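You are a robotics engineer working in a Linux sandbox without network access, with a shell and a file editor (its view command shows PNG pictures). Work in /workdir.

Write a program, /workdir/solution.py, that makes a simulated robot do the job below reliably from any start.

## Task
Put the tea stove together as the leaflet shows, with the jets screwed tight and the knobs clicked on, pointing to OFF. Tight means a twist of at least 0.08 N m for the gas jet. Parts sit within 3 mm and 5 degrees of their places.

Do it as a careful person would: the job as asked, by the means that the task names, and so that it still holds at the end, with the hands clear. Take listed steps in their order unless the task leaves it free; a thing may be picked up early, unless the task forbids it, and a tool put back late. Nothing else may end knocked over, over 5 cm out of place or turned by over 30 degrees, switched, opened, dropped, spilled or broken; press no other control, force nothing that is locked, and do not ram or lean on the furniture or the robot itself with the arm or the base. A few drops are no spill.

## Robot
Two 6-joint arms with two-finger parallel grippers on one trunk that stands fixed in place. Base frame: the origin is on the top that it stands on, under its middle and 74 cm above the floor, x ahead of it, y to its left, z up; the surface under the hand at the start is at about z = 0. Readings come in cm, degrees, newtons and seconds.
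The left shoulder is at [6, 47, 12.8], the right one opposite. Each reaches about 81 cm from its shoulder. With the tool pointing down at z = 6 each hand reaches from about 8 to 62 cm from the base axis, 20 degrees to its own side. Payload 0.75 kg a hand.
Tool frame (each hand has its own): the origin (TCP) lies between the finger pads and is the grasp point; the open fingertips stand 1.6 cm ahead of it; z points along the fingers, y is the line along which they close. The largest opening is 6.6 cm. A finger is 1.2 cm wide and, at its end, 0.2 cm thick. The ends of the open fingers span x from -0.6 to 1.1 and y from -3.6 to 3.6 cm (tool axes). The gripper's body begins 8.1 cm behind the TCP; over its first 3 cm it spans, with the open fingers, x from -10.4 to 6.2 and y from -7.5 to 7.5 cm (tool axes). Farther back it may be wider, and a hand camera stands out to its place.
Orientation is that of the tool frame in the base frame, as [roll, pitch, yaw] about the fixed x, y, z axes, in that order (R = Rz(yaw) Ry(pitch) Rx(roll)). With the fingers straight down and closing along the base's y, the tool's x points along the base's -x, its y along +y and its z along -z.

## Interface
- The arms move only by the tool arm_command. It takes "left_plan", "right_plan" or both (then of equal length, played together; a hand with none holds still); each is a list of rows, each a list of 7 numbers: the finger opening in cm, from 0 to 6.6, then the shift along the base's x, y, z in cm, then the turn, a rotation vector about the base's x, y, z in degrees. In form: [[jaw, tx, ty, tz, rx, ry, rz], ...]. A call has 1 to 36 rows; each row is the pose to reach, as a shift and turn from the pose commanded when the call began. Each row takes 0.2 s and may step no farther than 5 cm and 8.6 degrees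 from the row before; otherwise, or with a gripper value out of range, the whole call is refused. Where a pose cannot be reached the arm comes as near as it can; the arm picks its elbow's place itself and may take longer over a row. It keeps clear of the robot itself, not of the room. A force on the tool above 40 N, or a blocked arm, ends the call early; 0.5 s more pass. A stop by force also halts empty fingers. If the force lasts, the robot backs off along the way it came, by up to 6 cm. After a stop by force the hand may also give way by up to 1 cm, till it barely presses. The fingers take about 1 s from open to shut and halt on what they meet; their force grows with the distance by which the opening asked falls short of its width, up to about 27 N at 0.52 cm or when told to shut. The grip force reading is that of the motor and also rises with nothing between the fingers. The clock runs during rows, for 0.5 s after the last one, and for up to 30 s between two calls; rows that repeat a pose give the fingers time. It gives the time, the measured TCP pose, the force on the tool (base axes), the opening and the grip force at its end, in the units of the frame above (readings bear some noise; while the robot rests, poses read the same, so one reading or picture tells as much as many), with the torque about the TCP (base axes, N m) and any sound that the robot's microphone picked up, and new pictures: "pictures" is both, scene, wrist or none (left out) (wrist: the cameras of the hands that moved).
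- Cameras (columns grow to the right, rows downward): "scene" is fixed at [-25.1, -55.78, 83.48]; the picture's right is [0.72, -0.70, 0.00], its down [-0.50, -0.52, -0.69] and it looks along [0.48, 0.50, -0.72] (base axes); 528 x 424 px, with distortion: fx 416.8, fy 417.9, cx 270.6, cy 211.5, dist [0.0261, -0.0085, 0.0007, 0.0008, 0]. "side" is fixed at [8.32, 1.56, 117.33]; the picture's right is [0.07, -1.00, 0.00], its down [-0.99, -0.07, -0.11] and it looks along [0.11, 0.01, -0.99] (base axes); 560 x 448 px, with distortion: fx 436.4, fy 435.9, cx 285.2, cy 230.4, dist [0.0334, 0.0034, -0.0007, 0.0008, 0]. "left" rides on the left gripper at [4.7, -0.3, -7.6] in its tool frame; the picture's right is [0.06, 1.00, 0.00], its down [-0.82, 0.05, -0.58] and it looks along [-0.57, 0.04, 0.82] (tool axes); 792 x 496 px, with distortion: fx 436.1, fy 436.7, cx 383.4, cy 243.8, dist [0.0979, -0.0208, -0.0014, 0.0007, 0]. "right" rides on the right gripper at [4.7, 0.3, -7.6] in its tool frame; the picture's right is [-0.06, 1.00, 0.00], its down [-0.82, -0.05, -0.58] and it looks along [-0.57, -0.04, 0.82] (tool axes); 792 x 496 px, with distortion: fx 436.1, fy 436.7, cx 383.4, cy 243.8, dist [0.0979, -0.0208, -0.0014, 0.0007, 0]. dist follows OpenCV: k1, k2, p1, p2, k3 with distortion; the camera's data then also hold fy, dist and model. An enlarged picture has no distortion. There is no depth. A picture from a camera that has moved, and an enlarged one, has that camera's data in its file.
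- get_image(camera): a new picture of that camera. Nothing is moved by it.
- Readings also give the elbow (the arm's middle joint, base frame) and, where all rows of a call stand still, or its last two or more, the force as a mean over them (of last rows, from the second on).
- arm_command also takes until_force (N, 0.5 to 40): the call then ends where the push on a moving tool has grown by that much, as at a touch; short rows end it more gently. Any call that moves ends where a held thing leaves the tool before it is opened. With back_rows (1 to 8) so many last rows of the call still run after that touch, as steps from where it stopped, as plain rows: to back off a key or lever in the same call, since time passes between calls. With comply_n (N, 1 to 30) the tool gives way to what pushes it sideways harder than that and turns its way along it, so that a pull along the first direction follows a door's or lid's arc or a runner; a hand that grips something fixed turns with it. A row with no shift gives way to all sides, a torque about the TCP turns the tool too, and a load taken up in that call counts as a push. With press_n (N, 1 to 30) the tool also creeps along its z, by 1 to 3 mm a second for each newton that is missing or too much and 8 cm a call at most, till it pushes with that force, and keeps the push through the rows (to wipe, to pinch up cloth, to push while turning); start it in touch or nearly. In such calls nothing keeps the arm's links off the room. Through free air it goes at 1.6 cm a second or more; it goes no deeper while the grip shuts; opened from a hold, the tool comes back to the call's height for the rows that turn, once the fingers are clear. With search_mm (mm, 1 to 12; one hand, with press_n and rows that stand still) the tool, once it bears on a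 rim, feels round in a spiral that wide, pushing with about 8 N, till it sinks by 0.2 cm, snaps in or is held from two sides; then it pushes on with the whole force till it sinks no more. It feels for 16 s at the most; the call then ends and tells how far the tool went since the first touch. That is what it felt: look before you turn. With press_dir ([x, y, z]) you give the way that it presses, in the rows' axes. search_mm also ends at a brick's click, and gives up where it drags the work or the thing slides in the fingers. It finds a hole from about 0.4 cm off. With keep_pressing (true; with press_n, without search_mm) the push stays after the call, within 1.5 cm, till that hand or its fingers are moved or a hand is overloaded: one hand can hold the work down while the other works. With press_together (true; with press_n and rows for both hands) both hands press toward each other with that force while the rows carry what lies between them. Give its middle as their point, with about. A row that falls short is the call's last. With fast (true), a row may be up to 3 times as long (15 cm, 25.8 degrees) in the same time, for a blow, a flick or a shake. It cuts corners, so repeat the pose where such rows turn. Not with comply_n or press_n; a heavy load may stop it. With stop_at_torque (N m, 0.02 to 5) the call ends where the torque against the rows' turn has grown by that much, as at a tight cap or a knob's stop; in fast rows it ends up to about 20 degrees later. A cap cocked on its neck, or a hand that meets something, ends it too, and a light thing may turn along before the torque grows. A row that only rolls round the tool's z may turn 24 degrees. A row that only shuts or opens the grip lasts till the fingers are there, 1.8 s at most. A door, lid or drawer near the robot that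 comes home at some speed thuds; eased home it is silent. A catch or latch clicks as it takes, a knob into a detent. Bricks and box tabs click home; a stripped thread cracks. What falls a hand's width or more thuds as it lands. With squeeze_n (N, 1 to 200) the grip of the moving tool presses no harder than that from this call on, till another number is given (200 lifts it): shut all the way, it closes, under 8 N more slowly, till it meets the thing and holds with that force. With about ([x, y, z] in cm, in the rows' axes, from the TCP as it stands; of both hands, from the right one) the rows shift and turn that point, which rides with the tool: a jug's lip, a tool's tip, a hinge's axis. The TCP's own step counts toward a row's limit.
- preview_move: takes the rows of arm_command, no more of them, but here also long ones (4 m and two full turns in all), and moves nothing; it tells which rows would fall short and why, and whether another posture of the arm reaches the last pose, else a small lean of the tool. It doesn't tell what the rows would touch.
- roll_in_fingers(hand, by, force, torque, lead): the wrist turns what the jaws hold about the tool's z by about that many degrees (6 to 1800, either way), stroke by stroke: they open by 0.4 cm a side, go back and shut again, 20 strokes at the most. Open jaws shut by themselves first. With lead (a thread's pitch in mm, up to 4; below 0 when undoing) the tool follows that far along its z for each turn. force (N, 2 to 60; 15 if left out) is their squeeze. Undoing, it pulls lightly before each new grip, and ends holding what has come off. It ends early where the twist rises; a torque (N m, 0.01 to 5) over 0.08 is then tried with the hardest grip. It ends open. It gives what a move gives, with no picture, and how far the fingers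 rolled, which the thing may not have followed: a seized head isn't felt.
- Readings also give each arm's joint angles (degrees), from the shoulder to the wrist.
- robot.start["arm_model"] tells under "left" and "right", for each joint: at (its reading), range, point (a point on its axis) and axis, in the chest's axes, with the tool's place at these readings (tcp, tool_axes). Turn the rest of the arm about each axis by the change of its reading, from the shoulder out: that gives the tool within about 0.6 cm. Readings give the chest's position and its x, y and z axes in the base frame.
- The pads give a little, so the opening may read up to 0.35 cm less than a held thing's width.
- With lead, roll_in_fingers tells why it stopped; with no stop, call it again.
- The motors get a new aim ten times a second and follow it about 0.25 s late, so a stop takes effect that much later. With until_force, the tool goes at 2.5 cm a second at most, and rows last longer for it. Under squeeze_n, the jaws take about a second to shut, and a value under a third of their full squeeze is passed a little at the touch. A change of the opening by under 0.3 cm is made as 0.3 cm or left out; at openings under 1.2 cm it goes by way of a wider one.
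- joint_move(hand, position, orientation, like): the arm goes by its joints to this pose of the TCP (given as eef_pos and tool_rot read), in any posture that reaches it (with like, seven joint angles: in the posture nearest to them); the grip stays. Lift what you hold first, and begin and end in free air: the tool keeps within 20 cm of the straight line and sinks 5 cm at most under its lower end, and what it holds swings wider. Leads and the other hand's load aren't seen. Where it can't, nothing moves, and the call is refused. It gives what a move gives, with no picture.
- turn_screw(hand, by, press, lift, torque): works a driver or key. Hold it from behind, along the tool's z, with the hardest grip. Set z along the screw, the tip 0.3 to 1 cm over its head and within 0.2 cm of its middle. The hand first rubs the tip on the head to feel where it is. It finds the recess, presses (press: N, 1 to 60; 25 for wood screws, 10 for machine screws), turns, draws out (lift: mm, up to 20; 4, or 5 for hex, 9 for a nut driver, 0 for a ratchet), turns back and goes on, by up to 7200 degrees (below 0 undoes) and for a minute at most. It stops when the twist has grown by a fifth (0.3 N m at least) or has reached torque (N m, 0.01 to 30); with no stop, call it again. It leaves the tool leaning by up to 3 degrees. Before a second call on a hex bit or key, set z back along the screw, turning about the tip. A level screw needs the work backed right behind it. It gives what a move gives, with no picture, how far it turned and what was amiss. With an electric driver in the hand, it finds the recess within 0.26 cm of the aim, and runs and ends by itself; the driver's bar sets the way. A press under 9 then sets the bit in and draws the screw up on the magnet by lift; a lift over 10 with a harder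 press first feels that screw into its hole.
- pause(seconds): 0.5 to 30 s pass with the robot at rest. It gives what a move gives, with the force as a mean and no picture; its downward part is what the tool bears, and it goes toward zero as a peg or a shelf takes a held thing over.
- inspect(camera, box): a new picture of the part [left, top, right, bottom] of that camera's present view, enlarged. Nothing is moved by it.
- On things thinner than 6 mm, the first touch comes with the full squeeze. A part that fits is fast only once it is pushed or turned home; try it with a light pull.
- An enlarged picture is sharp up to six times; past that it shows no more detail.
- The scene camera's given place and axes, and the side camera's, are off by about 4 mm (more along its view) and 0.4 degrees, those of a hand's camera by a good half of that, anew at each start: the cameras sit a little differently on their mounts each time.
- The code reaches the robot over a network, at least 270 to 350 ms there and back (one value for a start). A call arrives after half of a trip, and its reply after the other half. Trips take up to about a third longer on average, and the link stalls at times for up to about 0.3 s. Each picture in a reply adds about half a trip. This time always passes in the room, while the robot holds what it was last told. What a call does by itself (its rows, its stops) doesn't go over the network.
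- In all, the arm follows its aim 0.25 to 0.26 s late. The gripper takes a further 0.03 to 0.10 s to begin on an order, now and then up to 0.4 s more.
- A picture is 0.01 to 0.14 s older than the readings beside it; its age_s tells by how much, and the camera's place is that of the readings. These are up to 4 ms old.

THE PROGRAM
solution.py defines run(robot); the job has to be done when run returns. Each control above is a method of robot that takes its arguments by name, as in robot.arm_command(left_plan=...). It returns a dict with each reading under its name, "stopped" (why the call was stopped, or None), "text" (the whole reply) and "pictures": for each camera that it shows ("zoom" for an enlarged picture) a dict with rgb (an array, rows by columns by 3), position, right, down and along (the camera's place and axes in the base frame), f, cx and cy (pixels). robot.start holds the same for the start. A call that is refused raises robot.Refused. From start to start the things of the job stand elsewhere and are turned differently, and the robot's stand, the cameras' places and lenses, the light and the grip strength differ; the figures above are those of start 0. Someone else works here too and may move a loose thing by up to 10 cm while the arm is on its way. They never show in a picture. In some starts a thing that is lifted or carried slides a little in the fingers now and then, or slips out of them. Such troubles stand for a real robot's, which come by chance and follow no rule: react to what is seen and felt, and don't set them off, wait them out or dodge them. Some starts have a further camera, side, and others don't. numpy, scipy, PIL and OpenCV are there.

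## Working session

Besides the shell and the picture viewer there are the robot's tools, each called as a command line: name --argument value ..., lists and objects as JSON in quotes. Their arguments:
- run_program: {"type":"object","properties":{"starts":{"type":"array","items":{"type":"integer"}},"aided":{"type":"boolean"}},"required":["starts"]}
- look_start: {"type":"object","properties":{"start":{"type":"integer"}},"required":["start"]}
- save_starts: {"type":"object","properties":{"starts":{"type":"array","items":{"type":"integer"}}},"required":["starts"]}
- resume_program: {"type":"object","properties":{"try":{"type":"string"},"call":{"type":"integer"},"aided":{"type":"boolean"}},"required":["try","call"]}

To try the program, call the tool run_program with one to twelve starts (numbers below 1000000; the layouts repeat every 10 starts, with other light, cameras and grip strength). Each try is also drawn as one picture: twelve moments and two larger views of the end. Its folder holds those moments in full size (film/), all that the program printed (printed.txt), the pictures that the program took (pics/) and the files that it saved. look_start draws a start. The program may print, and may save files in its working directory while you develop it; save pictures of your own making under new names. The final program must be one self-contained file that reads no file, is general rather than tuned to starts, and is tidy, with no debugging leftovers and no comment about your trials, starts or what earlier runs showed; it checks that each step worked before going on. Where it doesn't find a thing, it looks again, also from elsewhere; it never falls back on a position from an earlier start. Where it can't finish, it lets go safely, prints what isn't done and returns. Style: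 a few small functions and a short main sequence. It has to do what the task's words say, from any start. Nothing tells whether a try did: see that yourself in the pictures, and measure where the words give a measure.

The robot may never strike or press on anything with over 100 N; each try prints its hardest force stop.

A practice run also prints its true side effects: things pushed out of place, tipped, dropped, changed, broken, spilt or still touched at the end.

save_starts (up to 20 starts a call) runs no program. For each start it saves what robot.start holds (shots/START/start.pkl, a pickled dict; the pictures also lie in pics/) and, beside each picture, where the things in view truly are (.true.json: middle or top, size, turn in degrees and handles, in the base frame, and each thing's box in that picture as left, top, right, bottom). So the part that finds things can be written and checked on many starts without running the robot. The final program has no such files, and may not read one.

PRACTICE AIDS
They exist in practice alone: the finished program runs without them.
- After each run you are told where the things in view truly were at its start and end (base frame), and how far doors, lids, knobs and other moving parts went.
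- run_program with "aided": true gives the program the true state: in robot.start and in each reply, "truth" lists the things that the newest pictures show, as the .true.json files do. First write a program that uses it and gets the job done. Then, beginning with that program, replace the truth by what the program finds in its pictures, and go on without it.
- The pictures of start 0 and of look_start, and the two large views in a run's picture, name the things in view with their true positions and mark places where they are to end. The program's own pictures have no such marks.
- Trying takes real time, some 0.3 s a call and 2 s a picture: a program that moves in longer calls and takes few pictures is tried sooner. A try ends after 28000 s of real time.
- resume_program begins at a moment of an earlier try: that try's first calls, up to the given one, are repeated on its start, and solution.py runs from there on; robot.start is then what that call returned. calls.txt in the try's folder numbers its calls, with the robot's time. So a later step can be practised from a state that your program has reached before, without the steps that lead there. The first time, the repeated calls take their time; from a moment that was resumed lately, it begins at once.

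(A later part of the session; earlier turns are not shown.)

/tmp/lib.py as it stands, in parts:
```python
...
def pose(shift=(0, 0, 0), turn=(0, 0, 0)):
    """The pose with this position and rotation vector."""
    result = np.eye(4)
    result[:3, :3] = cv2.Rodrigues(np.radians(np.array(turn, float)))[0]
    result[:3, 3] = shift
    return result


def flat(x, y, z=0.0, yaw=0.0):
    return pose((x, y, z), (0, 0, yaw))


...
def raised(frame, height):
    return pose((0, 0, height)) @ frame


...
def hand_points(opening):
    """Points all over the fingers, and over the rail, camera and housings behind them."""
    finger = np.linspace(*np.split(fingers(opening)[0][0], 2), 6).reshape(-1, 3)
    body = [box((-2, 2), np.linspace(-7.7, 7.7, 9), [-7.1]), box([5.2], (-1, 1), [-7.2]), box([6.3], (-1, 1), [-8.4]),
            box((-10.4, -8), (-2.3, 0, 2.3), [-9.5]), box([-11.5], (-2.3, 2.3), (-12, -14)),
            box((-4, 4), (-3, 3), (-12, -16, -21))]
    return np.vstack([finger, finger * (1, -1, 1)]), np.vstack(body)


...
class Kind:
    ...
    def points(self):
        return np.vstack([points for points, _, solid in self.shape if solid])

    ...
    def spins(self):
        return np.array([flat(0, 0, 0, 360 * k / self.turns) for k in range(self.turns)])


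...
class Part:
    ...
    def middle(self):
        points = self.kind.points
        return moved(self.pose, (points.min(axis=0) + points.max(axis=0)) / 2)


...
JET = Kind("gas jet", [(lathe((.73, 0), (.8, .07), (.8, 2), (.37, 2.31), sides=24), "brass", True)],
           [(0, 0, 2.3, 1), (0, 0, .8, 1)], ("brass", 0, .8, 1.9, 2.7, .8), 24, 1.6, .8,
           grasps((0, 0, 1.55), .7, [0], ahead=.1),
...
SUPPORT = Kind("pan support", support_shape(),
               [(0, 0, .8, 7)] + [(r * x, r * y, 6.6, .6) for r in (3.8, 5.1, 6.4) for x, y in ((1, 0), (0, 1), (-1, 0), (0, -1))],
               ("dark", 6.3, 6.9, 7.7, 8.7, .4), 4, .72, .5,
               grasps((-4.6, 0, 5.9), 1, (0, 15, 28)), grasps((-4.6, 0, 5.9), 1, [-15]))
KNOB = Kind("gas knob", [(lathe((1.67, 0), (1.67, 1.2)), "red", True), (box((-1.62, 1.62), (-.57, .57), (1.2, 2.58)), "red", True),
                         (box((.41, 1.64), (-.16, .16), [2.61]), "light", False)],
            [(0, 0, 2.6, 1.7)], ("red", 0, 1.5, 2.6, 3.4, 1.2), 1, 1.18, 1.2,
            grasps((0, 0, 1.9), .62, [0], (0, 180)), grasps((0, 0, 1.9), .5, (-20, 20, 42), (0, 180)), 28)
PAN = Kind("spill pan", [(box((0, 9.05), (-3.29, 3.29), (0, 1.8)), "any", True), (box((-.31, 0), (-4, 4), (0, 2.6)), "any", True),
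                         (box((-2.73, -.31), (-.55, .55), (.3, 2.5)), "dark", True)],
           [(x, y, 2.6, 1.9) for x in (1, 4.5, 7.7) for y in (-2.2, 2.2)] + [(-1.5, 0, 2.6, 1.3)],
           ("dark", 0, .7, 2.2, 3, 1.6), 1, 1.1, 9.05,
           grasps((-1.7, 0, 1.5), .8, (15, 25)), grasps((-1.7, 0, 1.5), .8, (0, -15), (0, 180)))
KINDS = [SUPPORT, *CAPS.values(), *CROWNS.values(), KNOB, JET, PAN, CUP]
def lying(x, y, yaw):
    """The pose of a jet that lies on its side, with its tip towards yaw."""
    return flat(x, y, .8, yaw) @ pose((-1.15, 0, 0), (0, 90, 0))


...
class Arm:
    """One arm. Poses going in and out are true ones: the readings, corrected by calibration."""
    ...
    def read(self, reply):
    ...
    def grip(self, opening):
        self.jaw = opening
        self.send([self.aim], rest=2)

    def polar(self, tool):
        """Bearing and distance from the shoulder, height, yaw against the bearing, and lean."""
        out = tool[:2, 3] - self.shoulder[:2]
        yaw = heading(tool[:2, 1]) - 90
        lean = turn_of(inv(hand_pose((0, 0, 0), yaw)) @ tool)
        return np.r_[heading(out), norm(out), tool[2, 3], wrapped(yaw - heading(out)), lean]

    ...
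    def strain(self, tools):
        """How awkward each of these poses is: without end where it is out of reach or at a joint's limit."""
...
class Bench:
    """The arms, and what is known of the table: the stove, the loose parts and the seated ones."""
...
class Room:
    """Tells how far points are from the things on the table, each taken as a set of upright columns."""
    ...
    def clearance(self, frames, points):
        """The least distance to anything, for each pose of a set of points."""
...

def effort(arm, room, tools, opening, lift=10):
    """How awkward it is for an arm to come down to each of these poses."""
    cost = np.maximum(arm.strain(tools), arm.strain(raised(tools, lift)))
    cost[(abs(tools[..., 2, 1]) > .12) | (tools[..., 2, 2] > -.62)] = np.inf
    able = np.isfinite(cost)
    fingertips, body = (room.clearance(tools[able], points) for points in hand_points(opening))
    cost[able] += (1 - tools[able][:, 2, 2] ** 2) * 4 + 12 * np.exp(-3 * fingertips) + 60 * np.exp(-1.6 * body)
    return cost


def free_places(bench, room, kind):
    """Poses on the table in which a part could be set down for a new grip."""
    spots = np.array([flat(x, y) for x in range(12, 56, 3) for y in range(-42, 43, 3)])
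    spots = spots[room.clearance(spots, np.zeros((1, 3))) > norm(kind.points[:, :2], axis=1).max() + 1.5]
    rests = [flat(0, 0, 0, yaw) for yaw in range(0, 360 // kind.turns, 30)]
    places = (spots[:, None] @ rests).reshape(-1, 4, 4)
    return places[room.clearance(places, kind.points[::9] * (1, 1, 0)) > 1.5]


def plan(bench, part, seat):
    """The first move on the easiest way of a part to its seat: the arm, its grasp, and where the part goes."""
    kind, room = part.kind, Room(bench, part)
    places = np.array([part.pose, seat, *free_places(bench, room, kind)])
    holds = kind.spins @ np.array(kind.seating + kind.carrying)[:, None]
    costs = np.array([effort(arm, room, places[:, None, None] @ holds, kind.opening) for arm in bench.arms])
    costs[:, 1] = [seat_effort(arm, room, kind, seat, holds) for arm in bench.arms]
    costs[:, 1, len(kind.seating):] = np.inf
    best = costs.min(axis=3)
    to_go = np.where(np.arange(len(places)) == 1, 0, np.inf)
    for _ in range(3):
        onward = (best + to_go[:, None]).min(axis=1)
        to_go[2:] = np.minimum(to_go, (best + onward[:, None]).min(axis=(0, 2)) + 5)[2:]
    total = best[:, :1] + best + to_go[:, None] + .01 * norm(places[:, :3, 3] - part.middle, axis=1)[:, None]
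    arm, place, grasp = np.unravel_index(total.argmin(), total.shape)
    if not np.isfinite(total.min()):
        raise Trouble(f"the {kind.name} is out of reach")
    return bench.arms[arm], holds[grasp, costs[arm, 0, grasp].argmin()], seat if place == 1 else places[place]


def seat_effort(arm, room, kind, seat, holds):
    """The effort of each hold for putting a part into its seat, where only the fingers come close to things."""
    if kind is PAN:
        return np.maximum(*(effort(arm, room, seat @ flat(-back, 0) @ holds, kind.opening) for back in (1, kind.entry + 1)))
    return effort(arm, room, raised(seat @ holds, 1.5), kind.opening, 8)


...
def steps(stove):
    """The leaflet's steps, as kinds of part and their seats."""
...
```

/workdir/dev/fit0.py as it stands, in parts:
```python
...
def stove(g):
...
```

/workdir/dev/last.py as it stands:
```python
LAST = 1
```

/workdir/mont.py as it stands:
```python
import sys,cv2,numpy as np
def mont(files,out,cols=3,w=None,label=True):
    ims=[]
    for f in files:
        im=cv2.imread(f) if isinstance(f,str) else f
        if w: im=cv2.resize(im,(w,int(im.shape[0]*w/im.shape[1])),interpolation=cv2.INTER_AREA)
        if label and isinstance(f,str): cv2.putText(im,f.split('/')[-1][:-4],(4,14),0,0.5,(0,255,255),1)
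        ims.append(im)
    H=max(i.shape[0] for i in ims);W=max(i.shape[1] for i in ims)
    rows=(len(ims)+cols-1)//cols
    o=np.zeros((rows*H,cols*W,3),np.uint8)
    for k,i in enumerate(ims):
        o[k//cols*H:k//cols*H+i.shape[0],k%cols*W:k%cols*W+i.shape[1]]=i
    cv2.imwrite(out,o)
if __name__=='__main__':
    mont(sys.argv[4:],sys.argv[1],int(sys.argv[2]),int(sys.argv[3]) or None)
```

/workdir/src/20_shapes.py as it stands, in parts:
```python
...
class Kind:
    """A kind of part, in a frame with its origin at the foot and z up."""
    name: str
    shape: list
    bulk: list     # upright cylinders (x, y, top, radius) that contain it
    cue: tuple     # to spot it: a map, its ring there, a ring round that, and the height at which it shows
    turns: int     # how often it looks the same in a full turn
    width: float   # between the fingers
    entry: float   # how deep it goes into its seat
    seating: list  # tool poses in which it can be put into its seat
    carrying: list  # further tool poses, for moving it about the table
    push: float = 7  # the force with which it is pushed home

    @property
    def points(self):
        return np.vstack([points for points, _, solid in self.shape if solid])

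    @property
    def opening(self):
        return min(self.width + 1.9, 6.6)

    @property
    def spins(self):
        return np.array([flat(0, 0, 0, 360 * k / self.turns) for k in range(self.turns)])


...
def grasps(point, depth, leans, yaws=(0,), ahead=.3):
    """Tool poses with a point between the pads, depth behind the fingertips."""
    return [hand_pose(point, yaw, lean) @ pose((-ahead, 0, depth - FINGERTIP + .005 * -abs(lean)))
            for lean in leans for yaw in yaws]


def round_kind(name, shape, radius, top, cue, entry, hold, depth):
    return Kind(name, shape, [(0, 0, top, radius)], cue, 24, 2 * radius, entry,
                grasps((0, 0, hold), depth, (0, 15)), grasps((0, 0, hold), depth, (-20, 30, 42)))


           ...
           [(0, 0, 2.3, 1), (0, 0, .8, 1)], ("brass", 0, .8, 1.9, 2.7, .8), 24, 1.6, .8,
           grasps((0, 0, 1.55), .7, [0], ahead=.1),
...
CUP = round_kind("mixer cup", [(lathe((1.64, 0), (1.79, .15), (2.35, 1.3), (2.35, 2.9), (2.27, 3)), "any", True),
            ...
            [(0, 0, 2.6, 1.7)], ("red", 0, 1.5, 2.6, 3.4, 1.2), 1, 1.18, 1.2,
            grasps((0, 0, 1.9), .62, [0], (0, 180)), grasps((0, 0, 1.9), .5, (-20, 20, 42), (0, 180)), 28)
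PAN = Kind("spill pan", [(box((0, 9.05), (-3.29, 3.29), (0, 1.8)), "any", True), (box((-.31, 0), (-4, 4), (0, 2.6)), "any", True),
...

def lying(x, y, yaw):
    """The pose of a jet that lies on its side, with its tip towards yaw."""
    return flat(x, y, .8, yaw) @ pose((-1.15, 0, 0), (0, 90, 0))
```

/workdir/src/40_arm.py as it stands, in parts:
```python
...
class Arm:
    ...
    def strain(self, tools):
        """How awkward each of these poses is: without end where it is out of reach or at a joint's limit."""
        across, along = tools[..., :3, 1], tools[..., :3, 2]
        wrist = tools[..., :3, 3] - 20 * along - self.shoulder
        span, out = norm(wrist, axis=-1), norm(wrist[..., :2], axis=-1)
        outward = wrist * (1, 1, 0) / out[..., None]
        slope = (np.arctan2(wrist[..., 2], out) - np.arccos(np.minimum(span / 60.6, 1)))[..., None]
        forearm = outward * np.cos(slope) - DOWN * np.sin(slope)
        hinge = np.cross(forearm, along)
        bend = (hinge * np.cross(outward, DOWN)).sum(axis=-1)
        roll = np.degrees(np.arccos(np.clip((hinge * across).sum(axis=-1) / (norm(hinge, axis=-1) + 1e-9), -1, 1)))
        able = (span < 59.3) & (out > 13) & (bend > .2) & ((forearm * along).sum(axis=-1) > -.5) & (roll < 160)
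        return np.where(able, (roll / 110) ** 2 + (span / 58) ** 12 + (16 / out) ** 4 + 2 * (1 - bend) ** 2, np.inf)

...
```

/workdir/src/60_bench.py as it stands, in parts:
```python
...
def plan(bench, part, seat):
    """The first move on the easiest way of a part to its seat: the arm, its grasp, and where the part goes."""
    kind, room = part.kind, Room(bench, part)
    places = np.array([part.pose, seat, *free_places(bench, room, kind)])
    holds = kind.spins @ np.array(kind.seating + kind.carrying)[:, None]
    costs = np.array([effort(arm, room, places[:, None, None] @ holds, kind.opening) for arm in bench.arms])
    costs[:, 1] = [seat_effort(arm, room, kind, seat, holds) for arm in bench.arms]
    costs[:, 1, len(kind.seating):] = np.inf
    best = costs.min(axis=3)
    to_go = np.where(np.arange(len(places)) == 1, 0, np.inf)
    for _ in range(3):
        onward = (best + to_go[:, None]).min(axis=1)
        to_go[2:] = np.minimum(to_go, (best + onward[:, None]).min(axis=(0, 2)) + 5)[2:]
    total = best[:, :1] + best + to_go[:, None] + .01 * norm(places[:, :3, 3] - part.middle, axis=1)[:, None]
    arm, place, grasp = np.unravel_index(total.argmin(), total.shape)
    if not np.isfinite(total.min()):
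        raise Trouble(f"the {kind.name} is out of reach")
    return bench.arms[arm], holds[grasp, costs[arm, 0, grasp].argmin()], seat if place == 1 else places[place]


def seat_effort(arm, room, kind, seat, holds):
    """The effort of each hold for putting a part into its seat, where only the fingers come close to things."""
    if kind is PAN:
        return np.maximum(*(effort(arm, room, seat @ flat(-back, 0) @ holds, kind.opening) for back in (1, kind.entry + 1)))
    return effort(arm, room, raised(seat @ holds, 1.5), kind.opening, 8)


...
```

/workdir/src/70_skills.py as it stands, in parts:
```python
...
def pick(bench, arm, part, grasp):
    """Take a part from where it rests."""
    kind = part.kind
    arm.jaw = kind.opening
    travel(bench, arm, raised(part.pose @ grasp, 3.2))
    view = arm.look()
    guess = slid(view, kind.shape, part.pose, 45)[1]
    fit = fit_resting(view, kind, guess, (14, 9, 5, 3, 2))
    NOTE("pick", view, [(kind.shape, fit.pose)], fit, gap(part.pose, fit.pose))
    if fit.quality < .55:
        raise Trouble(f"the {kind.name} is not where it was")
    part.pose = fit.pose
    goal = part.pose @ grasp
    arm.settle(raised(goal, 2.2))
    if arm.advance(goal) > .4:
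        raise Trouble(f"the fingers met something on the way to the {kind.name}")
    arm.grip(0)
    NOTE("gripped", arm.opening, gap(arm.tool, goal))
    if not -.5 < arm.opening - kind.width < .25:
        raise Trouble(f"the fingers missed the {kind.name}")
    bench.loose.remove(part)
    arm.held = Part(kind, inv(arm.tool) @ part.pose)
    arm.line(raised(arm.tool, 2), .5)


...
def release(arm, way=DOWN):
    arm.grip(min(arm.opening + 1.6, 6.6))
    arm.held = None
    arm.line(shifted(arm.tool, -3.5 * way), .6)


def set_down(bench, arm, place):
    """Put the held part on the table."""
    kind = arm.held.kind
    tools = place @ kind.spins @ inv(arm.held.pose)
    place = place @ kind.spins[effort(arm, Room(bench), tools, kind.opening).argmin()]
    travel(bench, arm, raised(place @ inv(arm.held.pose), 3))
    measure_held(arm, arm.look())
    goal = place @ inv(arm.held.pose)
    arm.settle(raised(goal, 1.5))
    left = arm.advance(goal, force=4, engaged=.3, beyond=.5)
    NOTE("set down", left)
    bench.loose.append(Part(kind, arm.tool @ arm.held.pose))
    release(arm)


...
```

resume_program --try "014_start1" --call 97

```text
start 1: the program ran to its end; ended at 287 s after 9 calls; force stops 0; side effects: none; picture: runs/015_start1/film.png
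truly, at the start (base frame, cm): pan support middle [49.2, 31.7, 3.3], turned 128.0 degrees; mixer cup middle [20.2, 30.1, 1.5], turned 53.0 degrees; large flame crown middle [16.6, -31.2, 1.0], turned 156.0 degrees; large burner cap middle [53.6, 46.7, 0.9], turned -110.0 degrees; pan support middle [36.7, -29.4, 3.3], turned 100.0 degrees; mixer cup middle [34.6, -46.8, 1.5], turned -84.0 degrees; small flame crown middle [42.9, 52.3, 1.0], turned 62.0 degrees; small burner cap middle [20.3, -44.0, 0.9], turned 3.0 degrees; spill pan middle [19.0, -0.4, 1.3], turned -79.0 degrees; gas jet middle [23.7, 13.5, 0.8], turned -168.0 degrees; gas knob middle [33.2, 30.1, 1.3], turned -54.0 degrees; gas jet middle [54.4, -15.6, 0.8], turned -73.0 degrees; gas knob middle [19.7, -14.6, 1.3], turned -42.0 degrees
truly, at the end (base frame, cm): pan support middle [49.2, 31.7, 3.3], turned 128.0 degrees; mixer cup middle [20.2, 30.1, 1.5], turned 53.0 degrees; large flame crown middle [16.6, -31.2, 1.0], turned 156.0 degrees; large burner cap middle [53.6, 46.7, 0.9], turned -110.0 degrees; pan support middle [36.7, -29.4, 3.3], turned 100.0 degrees; mixer cup middle [34.6, -46.8, 1.5], turned -84.0 degrees; small flame crown middle [42.9, 52.3, 1.0], turned 62.0 degrees; small burner cap middle [20.3, -44.0, 0.9], turned 3.0 degrees; spill pan middle [19.0, -0.4, 1.3], turned -79.0 degrees; gas jet middle [23.7, 13.5, 0.8], turned -168.0 degrees; gas knob middle [33.2, 30.1, 1.3], turned -54.0 degrees; gas jet middle [54.4, -15.6, 0.8], turned -73.0 degrees; gas knob middle [19.7, -14.6, 1.3], turned -42.0 degrees
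TROUBLE the gas jet is not where it was
real 21s, cpu 3s, sim 287s, calls 11
```

```bash
cd /workdir/runs/015_start1; cat notes.txt; python3 ../../mont.py ../../v/m.png 2 700 n*.jpg
```

```text
 259.9 STATE 0
 273.8 seen #1 1.2s gas jet 23.9,13.3,0.6 q1.00
 273.8 plan gas jet left [23.87 13.35  0.64] [ -60.8    38.33    1.73 -106.45   -0.    -47.99    0.  ] [21. 21.  0.]
 286.9 pick #2 q0.00 n48 s1.00 [ 0.24 -1.07  0.36 -0.    0.    0.06]
 286.9 TROUBLE the gas jet is not where it was
```

View /workdir/v/m.png

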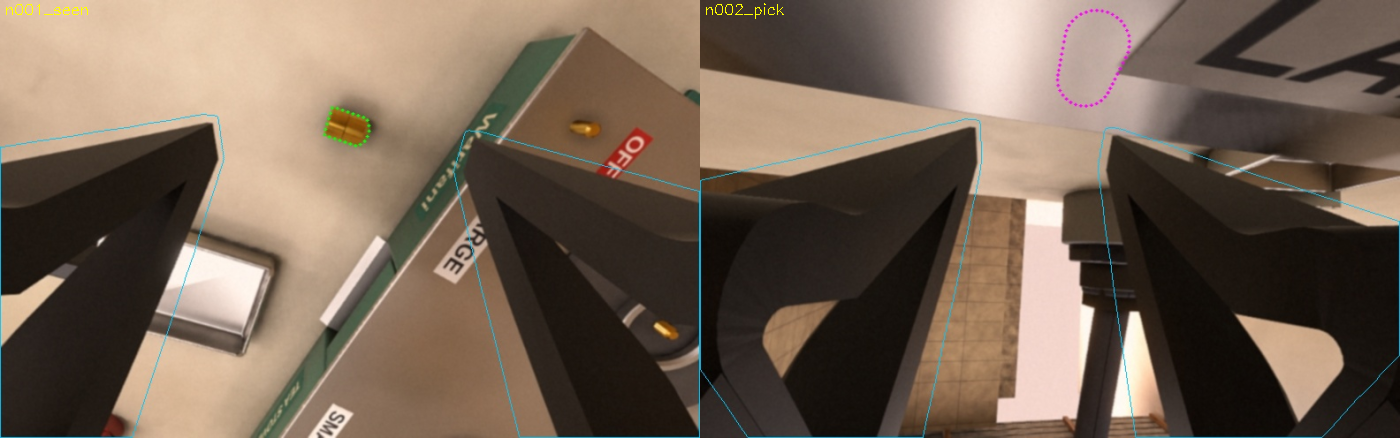

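```bash
cd /workdir; python3 - <<'E'
p='src/60_bench.py'; s=open(p).read()
a=s.index('def effort('); b=s.index('def plan(')
s=s[:a]+'''def effort(arm, room, tools, opening, lift=10):
    """How awkward it is for an arm to come down to each of these poses."""
    cost = np.full(tools.shape[:-2], np.inf)
    able = (abs(tools[..., 2, 1]) < .12) & (tools[..., 2, 2] < -.62)
    cost[able] = np.maximum(arm.strain(tools[able]), arm.strain(raised(tools[able], lift)))
    able = np.isfinite(cost)
    fingertips, body = (room.clearance(tools[able], points) for points in hand_points(opening))
    cost[able] += (4 * (1 - tools[able][:, 2, 2] ** 2) + 12 * np.exp(-3 * fingertips)
                   + np.where(body > .5, 80 * np.exp(-1.6 * body), np.inf))
    return cost


def free_places(room, kind):
    """Poses on the table in which a part could be set down for a new grip."""
    spots = np.array([flat(x, y) for x in range(13, 54, 4) for y in range(-44, 45, 4)])
    rests = [flat(0, 0, 0, yaw) for yaw in range(0, 360 // kind.turns, 45)]
    if kind is JET:
        rests += [lying(0, 0, yaw) for yaw in range(0, 360, 45)]
    places = (spots[:, None] @ rests).reshape(-1, 4, 4)
    return places[room.clearance(places, np.vstack([kind.points[::5], (0, 0, 0)])) > 1.8]


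'''+s[b:]
s=s.replace("free_places(bench, room, kind)","free_places(room, kind)")
open(p,'w').write(s)
p='src/20_shapes.py'; s=open(p).read()
s=s.replace('''    """Points all over the fingers, and over the rail, camera and housings behind them."""''','''    """Points over the fingers and the camera's line of sight, and over the rail, camera and housings."""''')
s=s.replace("return np.vstack([finger, finger * (1, -1, 1)]), np.vstack(body)","return np.vstack([finger, finger * (1, -1, 1), np.linspace((1.5, 0, -2.5), (4, 0, -6.5), 4)]), np.vstack(body)")
open(p,'w').write(s)
E
./build.sh dev/hooks1.py dev/last.py
cat > dev/p1.py <<'E'
# offline planner test on the truth layouts
exec(open('lib.py').read()); exec(open('devtools.py').read())
import time, types
ST={0:(34.6,0),4:(34.6,0),1:(39.5,5),8:(39.5,5),2:(39.5,-5),3:(39.5,-5),7:(39.5,-5),9:(39.5,-5),5:(39.5,-10),6:(34.6,10)}
K={k.name:k for k in KINDS}
def part_of(t):
    k=K[t['name']]; x,y=t['centre'][:2]; w=t['yaw']
    return Part(k, lying(x,y,w+180) if k is JET else flat(x,y,0,w+90)@flat(-3.17,0) if k is PAN else flat(x,y,0,w+{KNOB:90,SUPPORT:45}.get(k,0)))
def bench_of(s):
    th={}
    for f in glob.glob(f'../shots/{s}/pics/*.true.json'):
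        for t in json.load(open(f))['things']: th[tuple(t['centre'])]=t
    robot=types.SimpleNamespace(start=pickle.load(open(f'../shots/{s}/start.pkl','rb')))
    b=Bench([Arm(robot,n) for n in ('left','right')],flat(*ST[s%10])); b.loose=[part_of(t) for t in th.values() if t['name'] in K]
    return b
def simulate(b):
    out=[]
    for kind,seat in steps(b.stove):
        part=min([p for p in b.loose if p.kind is kind],key=lambda part: abs(part.middle[1] - 3 * seat[1, 3] + 2 * b.stove[1, 3])); o=''.join(w[:2] for w in kind.name.split())+':'
        for n in range(5):
            t=time.time()
            try: arm,g,place=plan(b,part,seat)
            except Trouble as e: o+=' FAIL'; break
            room=Room(b,part); tool=(part.pose@g)[None]; f,bd=(room.clearance(tool,p)[0] for p in hand_points(kind.opening)); pol=arm.polar(tool[0])
            o+=' %s l%.0f y%.0f e%.0f'%(arm.name[0].upper(),-pol[5],pol[3],effort(arm,room,tool,kind.opening)[0])+(' f%.1f'%f if f<.8 else '')+(' b%.1f'%bd if bd<2 else '')+(' %.0fs'%(time.time()-t) if time.time()-t>2 else '')
            if place is seat: o+=' >e%.0f'%seat_effort(arm,room,kind,seat,kind.spins@g).min(); break
            o+=' >(%.0f,%.0f)'%tuple(place[:2,3]); part.pose=place
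        b.loose.remove(part); b.seated.append(Part(kind,seat)); out.append(o)
    return out
if __name__=='__main__':
    for s in map(int,sys.argv[1:]): print(s,' | '.join(simulate(bench_of(s))))
E
cd dev; (python3 p1.py 0 1 2 3 4 > /tmp/a.txt 2>&1 &) ; python3 p1.py 5 6 7 8 9; sleep 5; cat /tmp/a.txt
```

```text
5 gaje: FAIL | gaje: R l0 y-18 e0 >(26,-4) R l48 y-67 e4 >(21,-8) R l-0 y36 e0 >e0 | micu: L l-0 y19 e0 >(17,4) R l15 y-18 e1 >e1 | micu: R l-0 y6 e0 >e0 | laflcr: R l-20 y-2 e1 >(17,-24) R l15 y11 e1 >e2 | smflcr: L l-0 y-8 e0 >(17,0) R l-0 y-17 e0 >e1 | labuca: FAIL | smbuca: R l-0 y8 e1 >e1 | pasu: L l15 y-22 e1 >e2 | pasu: R l0 y-3 e0 >e0 | gakn: R l0 y123 e1 >(17,0) L l-0 y-13 e0 >e1 | gakn: R l20 y-5 e5 f0.4 >(45,-44) R l-0 y85 e1 >e0 | sppa: R l15 y35 e1 >e2
6 gaje: L l-0 y2 e13 f0.0 >(14,25) L l-42 y-59 e3 >(13,20) L l-0 y0 e0 >e0 | gaje: FAIL | micu: L l0 y8 e1 >e0 | micu: R l15 y21 e1 >e1 | laflcr: R l-0 y-5 e1 >(17,-4) L l-0 y-12 e1 >e0 | smflcr: L l15 y13 e1 >e1 | labuca: L l-0 y27 e4 >e1 | smbuca: R l15 y-3 e1 >e2 | pasu: L l0 y-31 e0 >e0 | pasu: R l15 y22 e1 >e1 | gakn: L l-0 y-154 e20 b1.0 >e0 | gakn: R l-0 y87 e1 >e1 | sppa: L l-15 y-137 e4 f0.6 >(17,12) L l15 y29 e1 >e2
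7 gaje: FAIL | gaje: L l0 y31 e0 >(13,21) R l48 y6 e4 >(13,-16) R l-0 y-2 e0 >e1 | micu: L l15 y-1 e1 >e1 | micu: R l-0 y-0 e1 >e1 | laflcr: R l0 y6 e1 >(17,4) L l15 y61 e1 >e2 | smflcr: L l-0 y2 e0 >(17,4) R l15 y-18 e1 >e1 | labuca: L l15 y-2 e1 >e2 | smbuca: R l-0 y-1 e0 >e1 | pasu: L l15 y-32 e1 >e1 | pasu: R l-0 y2 e0 >e0 | gakn: L l-0 y114 e1 >e1 | gakn: R l0 y-40 e0 >e2 | sppa: R l15 y-63 e1 >e2
8 gaje: L l-0 y27 e2 >(14,25) L l48 y120 e4 >(13,24) L l-0 y-2 e0 >e1 | gaje: FAIL | micu: L l0 y-1 e0 >e1 | micu: R l15 y-7 e1 >e1 | laflcr: R l42 y46 e6 >(17,12) L l-0 y-17 e0 >e1 | smflcr: L l0 y3 e0 >(17,4) R l15 y-18 e1 >e1 | labuca: L l0 y28 e1 >e1 | smbuca: R l15 y12 e1 >e2 | pasu: L l-0 y-15 e0 >e1 | pasu: R l15 y11 e1 >e1 | gakn: L l-0 y-36 e1 >e2 | gakn: R l-0 y33 e0 >e2 | sppa: R l-0 y18 e2 f0.7 >(17,-8) L l15 y-12 e1 >e2
9 gaje: FAIL | gaje: R l-0 y-15 e0 >(14,-16) R l48 y-79 e4 >(13,-16) R l-0 y-2 e0 >e1 | micu: L l15 y-3 e1 >e1 | micu: R l0 y145 e5 >e1 | laflcr: R l-0 y-4 e0 >(13,-12) L l15 y8 e1 >e2 | smflcr: R l15 y-52 e1 >e1 | labuca: L l15 y-20 e1 >e2 | smbuca: R l-0 y16 e0 >e1 | pasu: L l15 y-5 e1 >e1 | pasu: R l-0 y6 e0 >e0 | gakn: L l-0 y89 e1 >e1 | gakn: R l0 y-50 e0 >e0 | sppa: R l15 y147 e3 >e2
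0 gaje: L l-0 y66 e0 >(44,43) L l-42 y48 e2 >(49,44) L l-0 y4 e0 >e1 | gaje: R l-0 y-59 e1 >(49,-43) R l48 y87 e4 >(37,-44) R l-0 y9 e0 >e1 | micu: L l-0 y1 e0 >e1 | micu: R l-0 y0 e0 >e1 | laflcr: R l-20 y6 e1 >(17,8) L l-0 y-16 e0 >e1 | smflcr: R l15 y6 e2 >e1 | labuca: L l-0 y-31 e1 >e1 | smbuca: R l-0 y0 e0 >e1 | pasu: L l0 y22 e0 >e1 | pasu: R l-0 y38 e0 >e0 | gakn: L l-20 y120 e3 f0.7 >(33,32) L l-0 y29 e0 >e1 | gakn: R l-0 y38 e0 >e1 | sppa: R l-15 y-101 e1 >(41,-32) R l15 y23 e1 >e4
1 gaje: L l-0 y74 e1 >(13,29) L l-42 y-19 e2 >(21,20) L l-0 y1 e0 >e1 | gaje: FAIL | micu: L l-0 y-2 e0 >e1 | micu: R l15 y21 e1 >e1 | laflcr: R l-0 y-5 e1 >(13,-12) L l15 y8 e1 >e1 | smflcr: L l0 y-6 e0 >(17,8) R l15 y11 e1 >e1 | labuca: L l-0 y-79 e1 >e1 | smbuca: R l-20 y-8 e1 >(45,-44) R l15 y41 e1 >e2 | pasu: L l0 y14 e0 >e1 | pasu: R l15 y29 e1 >e1 | gakn: L l-0 y67 e1 >e0 | gakn: R l-0 y-19 e0 >e1 | sppa: L l15 y91 e4 >e2
2 gaje: FAIL | gaje: R l-0 y-60 e0 >(18,-12) R l48 y-74 e4 >(13,-16) R l-0 y28 e0 >e1 | micu: L l15 y7 e1 >e1 | micu: R l-0 y7 e0 >e1 | laflcr: R l0 y1 e0 >(17,-4) L l15 y18 e1 >e2 | smflcr: L l0 y0 e0 >(17,4) R l15 y-18 e1 >e1 | labuca: L l15 y2 e1 >e2 | smbuca: R l-0 y6 e0 >e1 | pasu: L l15 y27 e1 >e1 | pasu: R l0 y-19 e0 >e0 | gakn: R l-20 y74 e5 f0.4 >(17,-4) L l-0 y-12 e1 >e1 | gakn: R l-0 y94 e1 >e0 | sppa: R l15 y82 e2 >e2
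3 gaje: FAIL | gaje: R l-0 y36 e326 f-1.1 >(14,-20) R l48 y-77 e4 >(33,-44) R l-0 y-6 e0 >e1 | micu: L l15 y-4 e1 >e1 | micu: R l-0 y-1 e0 >e1 | laflcr: R l-0 y4 e0 >(17,0) L l15 y-13 e1 >e2 | smflcr: L l-0 y6 e0 >(17,0) R l-0 y13 e0 >e1 | labuca: L l15 y38 e1 >e2 | smbuca: R l-0 y5 e1 >e1 | pasu: L l15 y44 e1 >e1 | pasu: R l-0 y40 e0 >e0 | gakn: L l42 y3 e39 b0.5 >(41,24) L l-0 y78 e1 >e1 | gakn: R l0 y46 e0 >e0 | sppa: R l15 y116 e2 >e2
4 gaje: L l-0 y74 e1 >(16,23) L l-42 y107 e3 >(49,44) L l-0 y4 e0 >e1 | gaje: R l48 y-124 e8 b1.9 >(45,-44) R l-0 y-49 e0 >e1 | micu: L l-0 y-3 e0 >e1 | micu: R l-0 y3 e0 >e1 | laflcr: R l15 y-58 e2 >(13,12) L l-0 y4 e0 >e1 | smflcr: L l-0 y5 e0 >(13,12) R l15 y-8 e1 >e1 | labuca: L l-0 y-35 e0 >e1 | smbuca: R l-0 y-49 e0 >e1 | pasu: L l-0 y2 e0 >e1 | pasu: R l-0 y29 e0 >e0 | gakn: R l20 y2 e1 >(13,12) L l-0 y-11 e0 >e0 | gakn: R l-0 y-23 e0 >e0 | sppa: L l15 y-3 e1 >e4
```

```bash
cd /workdir; python3 - <<'E'
p='src/60_bench.py'; s=open(p).read()
a=s.index('def effort('); b=s.index('def free_places(')
s=s[:a]+'''def effort(arm, room, tools, opening, lift=3):
    """How awkward it is for an arm to come down to each of these poses."""
    cost = np.full(tools.shape[:-2], np.inf)
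    able = (abs(tools[..., 2, 1]) < .12) & (tools[..., 2, 2] < -.62)
    low, above, high = (arm.strain(raised(tools[able], height)) for height in (0, lift, 3 * lift))
    cost[able] = np.maximum(low, above) + np.minimum(high, 6) / 2
    able = np.isfinite(cost)
    fingertips, body = (room.clearance(tools[able], points) for points in hand_points(opening))
    cost[able] += (4 * (1 - tools[able][:, 2, 2] ** 2) + 15 * np.exp(-3 * fingertips)
                   + np.where(body > .2, 80 * np.exp(-1.6 * body), np.inf))
    return cost


'''+s[b:]
s=s.replace("raised(seat @ holds, 1.5), kind.opening, 8)","raised(seat @ holds, 1), kind.opening, 2)")
s=s.replace("+ .01 * norm(places","+ .03 * norm(places")
s=s.replace('''    costs = np.array([effort(arm, room, places[:, None, None] @ holds, kind.opening) for arm in bench.arms])
''','''    costs = np.array([[effort(arm, room, places[:, None] @ hold, kind.opening(hold[0])) for hold in holds]
                      for arm in bench.arms]).swapaxes(1, 2)
''')
s=s.replace("holds, kind.opening) for back","holds, kind.opening()) for back").replace("1), kind.opening, 2)","1), kind.opening(), 2)")
open(p,'w').write(s)
p='src/20_shapes.py'; s=open(p).read()
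s=s.replace('''    @property
    def opening(self):
        return min(self.width + 1.9, 6.6)
''','''    def span(self, hold):
        """How wide it is between the fingers; a lying jet can be taken by its ends too."""
        return self.points[:, 2].max() if abs(hold[2, 1]) > .7 else self.width

    def opening(self, hold=np.eye(4)):
        return min(self.span(hold) + 1.5, 6.6)
''')
s=s.replace("grasps((0, 0, hold), depth, (0, 15)), grasps((0, 0, hold), depth, (-20, 30, 42)))","grasps((0, 0, hold), depth, (0, 12, 24)), grasps((0, 0, hold), depth, (-20, 35, 45)))")
s=s.replace('''           grasps((0, 0, 1.55), .7, [0], ahead=.1),
           grasps((0, 0, 1.25), .6, (48, -42)) + grasps((0, 0, 1.1), .95, (90, -90, 70, -110)), 4)''','''           grasps((0, 0, 1.55), .7, (0, 4), ahead=.1),
           grasps((0, 0, 1.25), .6, (48, -42))
           + [inv(lying(0, 0, 0)) @ tool for tool in grasps((0, 0, .8), .5, (0, 25), range(0, 360, 90))], 4)''')
s=s.replace('''def lying(x, y, yaw):
    """The pose of a jet that lies on its side, with its tip towards yaw."""
    return flat(x, y, .8, yaw) @ pose((-1.15, 0, 0), (0, 90, 0))
''','').rstrip()+'\n'
s=s.replace('''def round_kind(''','''def lying(x, y, yaw):
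    """The pose of a jet that lies on its side, with its tip towards yaw."""
    return flat(x, y, .8, yaw) @ pose((-1.15, 0, 0), (0, 90, 0))


def round_kind(''',1)
s=s.replace("(-20, 20, 42), (0, 180)), 28)","(-20, 20, 35, 46), (0, 180)), 28)")
open(p,'w').write(s)
p='src/40_arm.py'; s=open(p).read()
s=s.replace("span < 59.3","span < 60.1").replace("(span / 58) ** 12","(span / 58) ** 24")
open(p,'w').write(s)
p='src/70_skills.py'; s=open(p).read()
s=s.replace("arm.jaw = kind.opening\n","arm.jaw = kind.opening(grasp)\n").replace("arm.opening - kind.width < .25","arm.opening - kind.span(grasp) < .25").replace("tools, kind.opening).argmin()","tools, arm.opening + 1.5).argmin()").replace("arm.opening + 1.6","arm.opening + 1.5")
open(p,'w').write(s)
E
sed -i 's/kind.opening))/kind.opening(g)))/; s/tool,kind.opening)/tool,kind.opening(g))/' dev/p1.py
./build.sh dev/hooks1.py dev/last.py; cd dev; (python3 p1.py 0 1 2 3 4 > /tmp/a.txt 2>&1 &) ; python3 p1.py 5 6 7 8 9; sleep 8; cat /tmp/a.txt
```

```text
5 gaje: R l10 y-31 e1 >(22,-5) R l-42 y63 e3 >(21,0) R l4 y3 e0 >e5 | gaje: R l0 y-18 e1 >(26,-4) R l48 y-67 e5 >(21,-8) R l-0 y36 e0 >e0 | micu: L l24 y4 e1 >e1 | micu: R l-0 y6 e0 >e0 | laflcr: R l24 y-138 e6 >e2 | smflcr: L l-0 y-8 e0 >(21,0) R l-0 y3 e0 >e1 | labuca: R l24 y-12 e1 >e3 | smbuca: R l-0 y8 e1 >e2 | pasu: L l15 y-22 e1 >e1 | pasu: R l0 y-3 e0 >e0 | gakn: R l0 y123 e2 >(21,0) L l-0 y-18 e0 >e1 | gakn: R l20 y-5 e6 f0.4 >(45,-36) R l-0 y-60 e1 >e0 | sppa: R l15 y35 e1 >e2
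6 gaje: L l-0 y91 e3 >(14,20) L l48 y77 e5 >(13,20) L l-0 y0 e0 >e0 | gaje: R l10 y-26 e1 >(18,-21) L l48 y36 e5 >(13,20) L l4 y0 e0 >e1 | micu: L l0 y8 e1 >e0 | micu: L l12 y-65 e2 >e1 | laflcr: R l-0 y-5 e1 >(17,-4) L l-0 y-12 e1 >e1 | smflcr: L l12 y13 e1 >e2 | labuca: L l-0 y27 e4 >e2 | smbuca: R l12 y-3 e1 >e4 | pasu: L l0 y-31 e0 >e1 | pasu: R l15 y22 e1 >e1 | gakn: L l-0 y-154 e21 b1.0 >e0 | gakn: R l-0 y87 e1 >e1 | sppa: L l-15 y-137 e5 f0.6 >(17,4) L l15 y-15 e1 >e2
7 gaje: L l15 y-12 e1 >(40,39) L l-42 y55 e2 >(53,44) L l4 y4 e0 >e2 | gaje: L l0 y31 e0 >(13,21) R l48 y6 e4 >(13,-16) R l-0 y-2 e0 >e0 | micu: L l12 y-1 e1 >e1 | micu: R l-0 y-0 e1 >e0 | laflcr: R l24 y-99 e4 >e3 | smflcr: L l-0 y2 e1 >(17,0) R l-0 y13 e0 >e1 | labuca: L l12 y-2 e1 >e3 | smbuca: R l-0 y-1 e0 >e2 | pasu: L l15 y-32 e1 >e1 | pasu: R l-0 y2 e0 >e0 | gakn: L l-0 y114 e2 >e1 | gakn: R l0 y-40 e1 >e2 | sppa: R l15 y-63 e1 >e2
8 gaje: L l-0 y-62 e1 >(36,43) L l-42 y49 e2 >(37,44) L l-0 y-9 e0 >e0 | gaje: R l48 y-82 e9 b1.9 >(37,-44) R l4 y-6 e0 >e2 | micu: L l0 y-1 e1 >e0 | micu: R l12 y-7 e0 >e1 | laflcr: R l45 y46 e5 >(13,12) L l-0 y-11 e0 >e1 | smflcr: L l24 y3 e2 >e3 | labuca: L l0 y28 e2 >e2 | smbuca: R l12 y12 e1 >e3 | pasu: L l-0 y-15 e0 >e1 | pasu: R l15 y11 e1 >e1 | gakn: L l-0 y-36 e1 >e2 | gakn: R l-0 y33 e1 >e2 | sppa: R l-0 y18 e3 f0.7 >(17,-8) L l15 y-12 e1 >e2
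9 gaje: R l15 y-19 e3 f0.6 >(36,-43) R l-42 y-49 e2 >(17,20) L l4 y-7 e0 >e2 | gaje: R l-0 y-15 e0 >(33,-35) R l48 y69 e6 >(29,-40) R l-0 y-2 e0 >e0 | micu: L l12 y-3 e1 >e1 | micu: R l0 y145 e6 >e0 | laflcr: R l24 y56 e3 >e3 | smflcr: R l12 y-67 e1 >e1 | labuca: L l12 y-5 e1 >e3 | smbuca: R l-0 y16 e0 >e2 | pasu: L l15 y-5 e1 >e1 | pasu: R l-0 y6 e0 >e0 | gakn: L l-0 y89 e1 >e1 | gakn: R l0 y-50 e1 >e0 | sppa: R l15 y147 e4 >e2
0 gaje: L l-0 y-23 e0 >(49,43) L l48 y-87 e5 >(49,44) L l4 y4 e0 >e0 | gaje: R l-0 y-59 e1 >(49,-43) R l48 y87 e5 >(41,-44) R l4 y10 e0 >e0 | micu: L l-0 y1 e0 >e0 | micu: R l-0 y0 e0 >e0 | laflcr: R l-20 y6 e1 >(17,8) L l-0 y-16 e0 >e1 | smflcr: R l12 y-9 e2 >e1 | labuca: L l-0 y-2 e1 >e2 | smbuca: R l-0 y0 e0 >e2 | pasu: L l0 y22 e0 >e1 | pasu: R l-0 y38 e0 >e0 | gakn: L l-20 y120 e3 >(25,24) L l-0 y-84 e1 >e1 | gakn: R l-0 y38 e1 >e2 | sppa: L l-15 y69 e1 >(17,0) L l15 y-14 e1 >e4
1 gaje: L l10 y-16 e1 >(12,16) L l48 y-104 e5 >(13,16) L l-0 y2 e0 >e0 | gaje: R l25 y-16 e7 f0.4 >(53,-45) R l48 y-95 e5 >(49,-44) R l4 y-4 e0 >e2 | micu: L l-0 y-2 e1 >e0 | micu: R l12 y6 e1 >e1 | laflcr: R l-0 y-5 e1 >(13,-12) L l12 y8 e1 >e1 | smflcr: L l24 y-6 e2 >e3 | labuca: L l0 y10 e1 >e2 | smbuca: R l-20 y-8 e1 >(49,-44) R l12 y-19 e1 >e3 | pasu: L l0 y14 e0 >e1 | pasu: R l15 y29 e1 >e1 | gakn: L l-0 y67 e1 >e0 | gakn: R l-0 y-19 e0 >e1 | sppa: L l15 y91 e4 >e2
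2 gaje: L l10 y80 e1 >(18,12) L l48 y74 e5 >(13,16) L l4 y2 e0 >e2 | gaje: R l-0 y29 e0 >(22,-9) R l48 y-115 e5 >(17,-12) R l-0 y2 e0 >e0 | micu: L l12 y7 e1 >e1 | micu: R l-0 y7 e0 >e0 | laflcr: R l24 y-59 e3 >e3 | smflcr: L l0 y0 e0 >(21,0) R l-0 y3 e0 >e1 | labuca: L l12 y2 e1 >e3 | smbuca: R l-0 y6 e0 >e2 | pasu: L l15 y27 e1 >e1 | pasu: R l0 y-19 e0 >e0 | gakn: L l20 y27 e6 f0.4 >(21,0) L l-0 y-18 e0 >e1 | gakn: R l-0 y94 e1 >e0 | sppa: R l15 y82 e2 >e2
3 gaje: L l-0 y32 e0 >(13,21) L l-42 y-14 e2 >(13,16) L l4 y2 e0 >e2 | gaje: R l-15 y126 e2 >(14,-20) R l-42 y102 e3 >(13,-20) R l-0 y-0 e0 >e0 | micu: L l12 y-4 e1 >e1 | micu: R l-0 y-1 e0 >e0 | laflcr: R l24 y80 e3 >e3 | smflcr: L l-0 y6 e1 >(17,0) R l-0 y13 e0 >e1 | labuca: L l12 y38 e1 >e3 | smbuca: R l-0 y5 e1 >e2 | pasu: L l15 y44 e1 >e1 | pasu: R l-0 y40 e0 >e0 | gakn: L l35 y3 e13 b1.3 >(45,20) L l-0 y79 e1 >e1 | gakn: R l0 y46 e1 >e0 | sppa: R l15 y116 e3 >e2
4 gaje: L l-0 y-15 e0 >(21,41) L l-42 y-61 e2 >(49,44) L l-0 y4 e0 >e0 | gaje: R l48 y-124 e9 b1.9 >(45,-44) R l4 y26 e0 >e0 | micu: L l-0 y-3 e0 >e0 | micu: R l-0 y3 e0 >e0 | laflcr: R l24 y78 e3 >e4 | smflcr: L l24 y65 e3 >e4 | labuca: L l-0 y-35 e0 >e2 | smbuca: R l12 y-34 e1 >e2 | pasu: L l-0 y2 e0 >e1 | pasu: R l-0 y29 e0 >e0 | gakn: R l20 y2 e1 >(13,12) L l-0 y-11 e0 >e1 | gakn: R l-0 y-23 e0 >e1 | sppa: L l15 y-3 e1 >e4
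```

resume_program --try "014_start1" --call 97

```text
start 1: the program ran to its end; ended at 550 s after 135 calls; force stops 0; side effects: none; picture: runs/016_start1/film.png
truly, at the start (base frame, cm): pan support middle [49.2, 31.7, 3.3], turned 128.0 degrees; mixer cup middle [20.2, 30.1, 1.5], turned 53.0 degrees; large flame crown middle [16.6, -31.2, 1.0], turned 156.0 degrees; large burner cap middle [53.6, 46.7, 0.9], turned -110.0 degrees; pan support middle [36.7, -29.4, 3.3], turned 100.0 degrees; mixer cup middle [34.6, -46.8, 1.5], turned -84.0 degrees; small flame crown middle [42.9, 52.3, 1.0], turned 62.0 degrees; small burner cap middle [20.3, -44.0, 0.9], turned 3.0 degrees; spill pan middle [19.0, -0.4, 1.3], turned -79.0 degrees; gas jet middle [23.7, 13.5, 0.8], turned -168.0 degrees; gas knob middle [33.2, 30.1, 1.3], turned -54.0 degrees; gas jet middle [54.4, -15.6, 0.8], turned -73.0 degrees; gas knob middle [19.7, -14.6, 1.3], turned -42.0 degrees
truly, at the end (base frame, cm): pan support middle [49.2, 31.7, 3.3], turned 128.0 degrees; mixer cup middle [20.2, 30.1, 1.5], turned 53.0 degrees; large flame crown middle [16.6, -31.2, 1.0], turned 156.0 degrees; large burner cap middle [53.6, 46.7, 0.9], turned -110.0 degrees; pan support middle [36.7, -29.4, 3.3], turned 100.0 degrees; mixer cup middle [34.6, -46.8, 1.5], turned -84.0 degrees; small flame crown middle [42.9, 52.3, 1.0], turned 62.0 degrees; small burner cap middle [20.3, -44.0, 0.9], turned 3.0 degrees; spill pan middle [19.0, -0.4, 1.3], turned -79.0 degrees; gas jet middle [41.9, 13.5, 6.9], turned 91.0 degrees; gas knob middle [33.2, 30.1, 1.3], turned -54.0 degrees; gas jet middle [54.4, -15.6, 0.8], turned -73.0 degrees; gas knob middle [19.7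, -14.6, 1.3], turned -42.0 degrees; leaflet middle [73.3, 6.8, 13.3], turned -82.0 degrees
real 295s, cpu 10s, sim 550s, calls 137
```

```bash
cd /workdir/runs/016_start1; grep -v -E '^(left|right|chest|time)' notes.txt | cut -c1-400; python3 ../../mont.py ../../v/m.png 4 480 n*.jpg
```

```text
 259.9 STATE 0
 273.8 seen #1 1.2s gas jet 23.9,13.4,0.6 q1.00
 273.8 plan gas jet left [23.88 13.35  0.64] [-62.14  38.39   1.82 -14.71  -0.02  -0.     0.  ] [11.85 16.    0.8 ]
 280.8 pick #2 q1.00 n42 s1.00 [ 0.   -0.05 -0.01  0.01 -0.05 -0.88]
 290.1   adv 1.74:5 1.35:4 0.95:4 0.68:4 0.43:4 0.24:5 0.12:5 -0.06:4
 291.7 gripped 2.22 [ 0.11 -0.07  0.17  0.05  0.07  0.54]
 297.9 held #3 q1.00 n28 s0.52 [-0.08 -0.    0.05  0.77 -0.12  0.49]
 309.4   adv 1.05:5 0.87:4 0.64:4 0.47:5 0.22:3 0.13:4 -0.01:4 -0.18:4 -0.23:12 -0.21:10
 309.4 set down -0.23
 317.8 seen #4 1.6s gas jet 12.9,16.0,0.6 q1.00
 317.8 plan gas jet left [12.94 16.03  0.64] [ -75.87   31.93    1.72 -103.4    -0.    -48.02    0.  ] [13. 16.  0.]
 331.1 pick #5 q0.95 n42 s0.89 [-0.19 -0.07  0.1  -0.    0.08 -0.91]
 342.5   adv 1.88:4 1.50:4 1.07:4 0.70:3 0.50:3 0.26:4 0.07:2 -0.04:-1
 344.3 gripped 1.48 [ 0.14 -0.06  0.05  0.22 -0.62 -0.18]
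 355.1 held #6 q0.95 n19 s0.44 [ 0.01  0.01 -0.08 -0.37  0.13  0.62]
 369.7   adv 1.26:3 0.79:4 0.56:2 0.50:4 0.31:4 0.19:3 0.01:2 -0.04:4 -0.04:8 -0.04:4
 369.7 set down -0.04
 384.9 seen #7 1.9s gas jet 12.9,15.9,1.1 q0.67
 384.9 plan gas jet left [12.93 15.95  1.07] [-77.41  31.92   2.45   3.14  -0.01  -0.01   0.  ] seat
 391.9 pick #8 q0.91 n35 s1.00 [ 0.03 -0.08 -0.07 -0.01  0.   -0.67]
 402.1   adv 1.64:2 1.33:5 0.91:5 0.59:4 0.48:5 0.22:3 0.13:4 -0.07:4
 403.7 gripped 1.48 [ 0.08 -0.07  0.1  -0.09 -0.07 -0.05]
 413.1 held #9 q1.00 n19 s0.40 [ 0.04 -0.02 -0.09  0.78  0.79  0.15]
 413.1 stove #10 q0.80 n225 s0.19 [ 0.05 -0.    0.    0.33  0.45  0.32]
 421.9 held #11 q0.84 n19 s0.40 [ 0.01  0.   -0.01  0.08  0.14  0.21]
 421.9 stove #12 q0.71 n246 s0.19 [0.05 0.   0.02 0.36 0.63 0.24]
 437.3   adv 1.43:3 1.15:3 1.01:4 0.81:3 0.46:2 0.43:4 0.31:-1 0.20:2 0.20:5 0.20:8 0.20:8
 437.3 inserted 0.20 [ 0.03 -0.06 -0.2   0.3  -0.02  0.04]
 469.8 reply {'stopped': 'the arm has no room for the strokes', 'fingers rolled': 153.0, 'strokes': 5}
 469.8 roll time_s: 469.8
fingers rolled: 153.0
strokes: 5
stopped: the arm has no room for the strokes [41.95 13.42  8.17]
 492.9 reply {'stopped': 'the arm has no room for the strokes', 'fingers rolled': 3.0, 'strokes': 3}
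 492.9 roll time_s: 492.9
fingers rolled: 3.0
strokes: 3
stopped: the arm has no room for the strokes [41.9  13.5   8.19]
 515.1 reply {'stopped': 'the arm has no room for the strokes', 'fingers rolled': 3.0, 'strokes': 3}
 515.1 roll time_s: 515.1
fingers rolled: 3.0
strokes: 3
stopped: the arm has no room for the strokes [41.93 13.44  8.24]
 536.7 reply {'stopped': 'the arm has no room for the strokes', 'fingers rolled': 3.0, 'strokes': 3}
 536.7 roll time_s: 536.7
fingers rolled: 3.0
strokes: 3
stopped: the arm has no room for the strokes [41.89 13.46  8.21]
 542.7 stove #13 q0.98 n255 s0.13 [-0.02 -0.04  0.01  0.16  0.19  0.05]
 542.7 check #14 q0.90 n30 s1.00 [-0.2   0.22 -0.07  4.78  2.67 29.73]
 542.7 STATE 1
```

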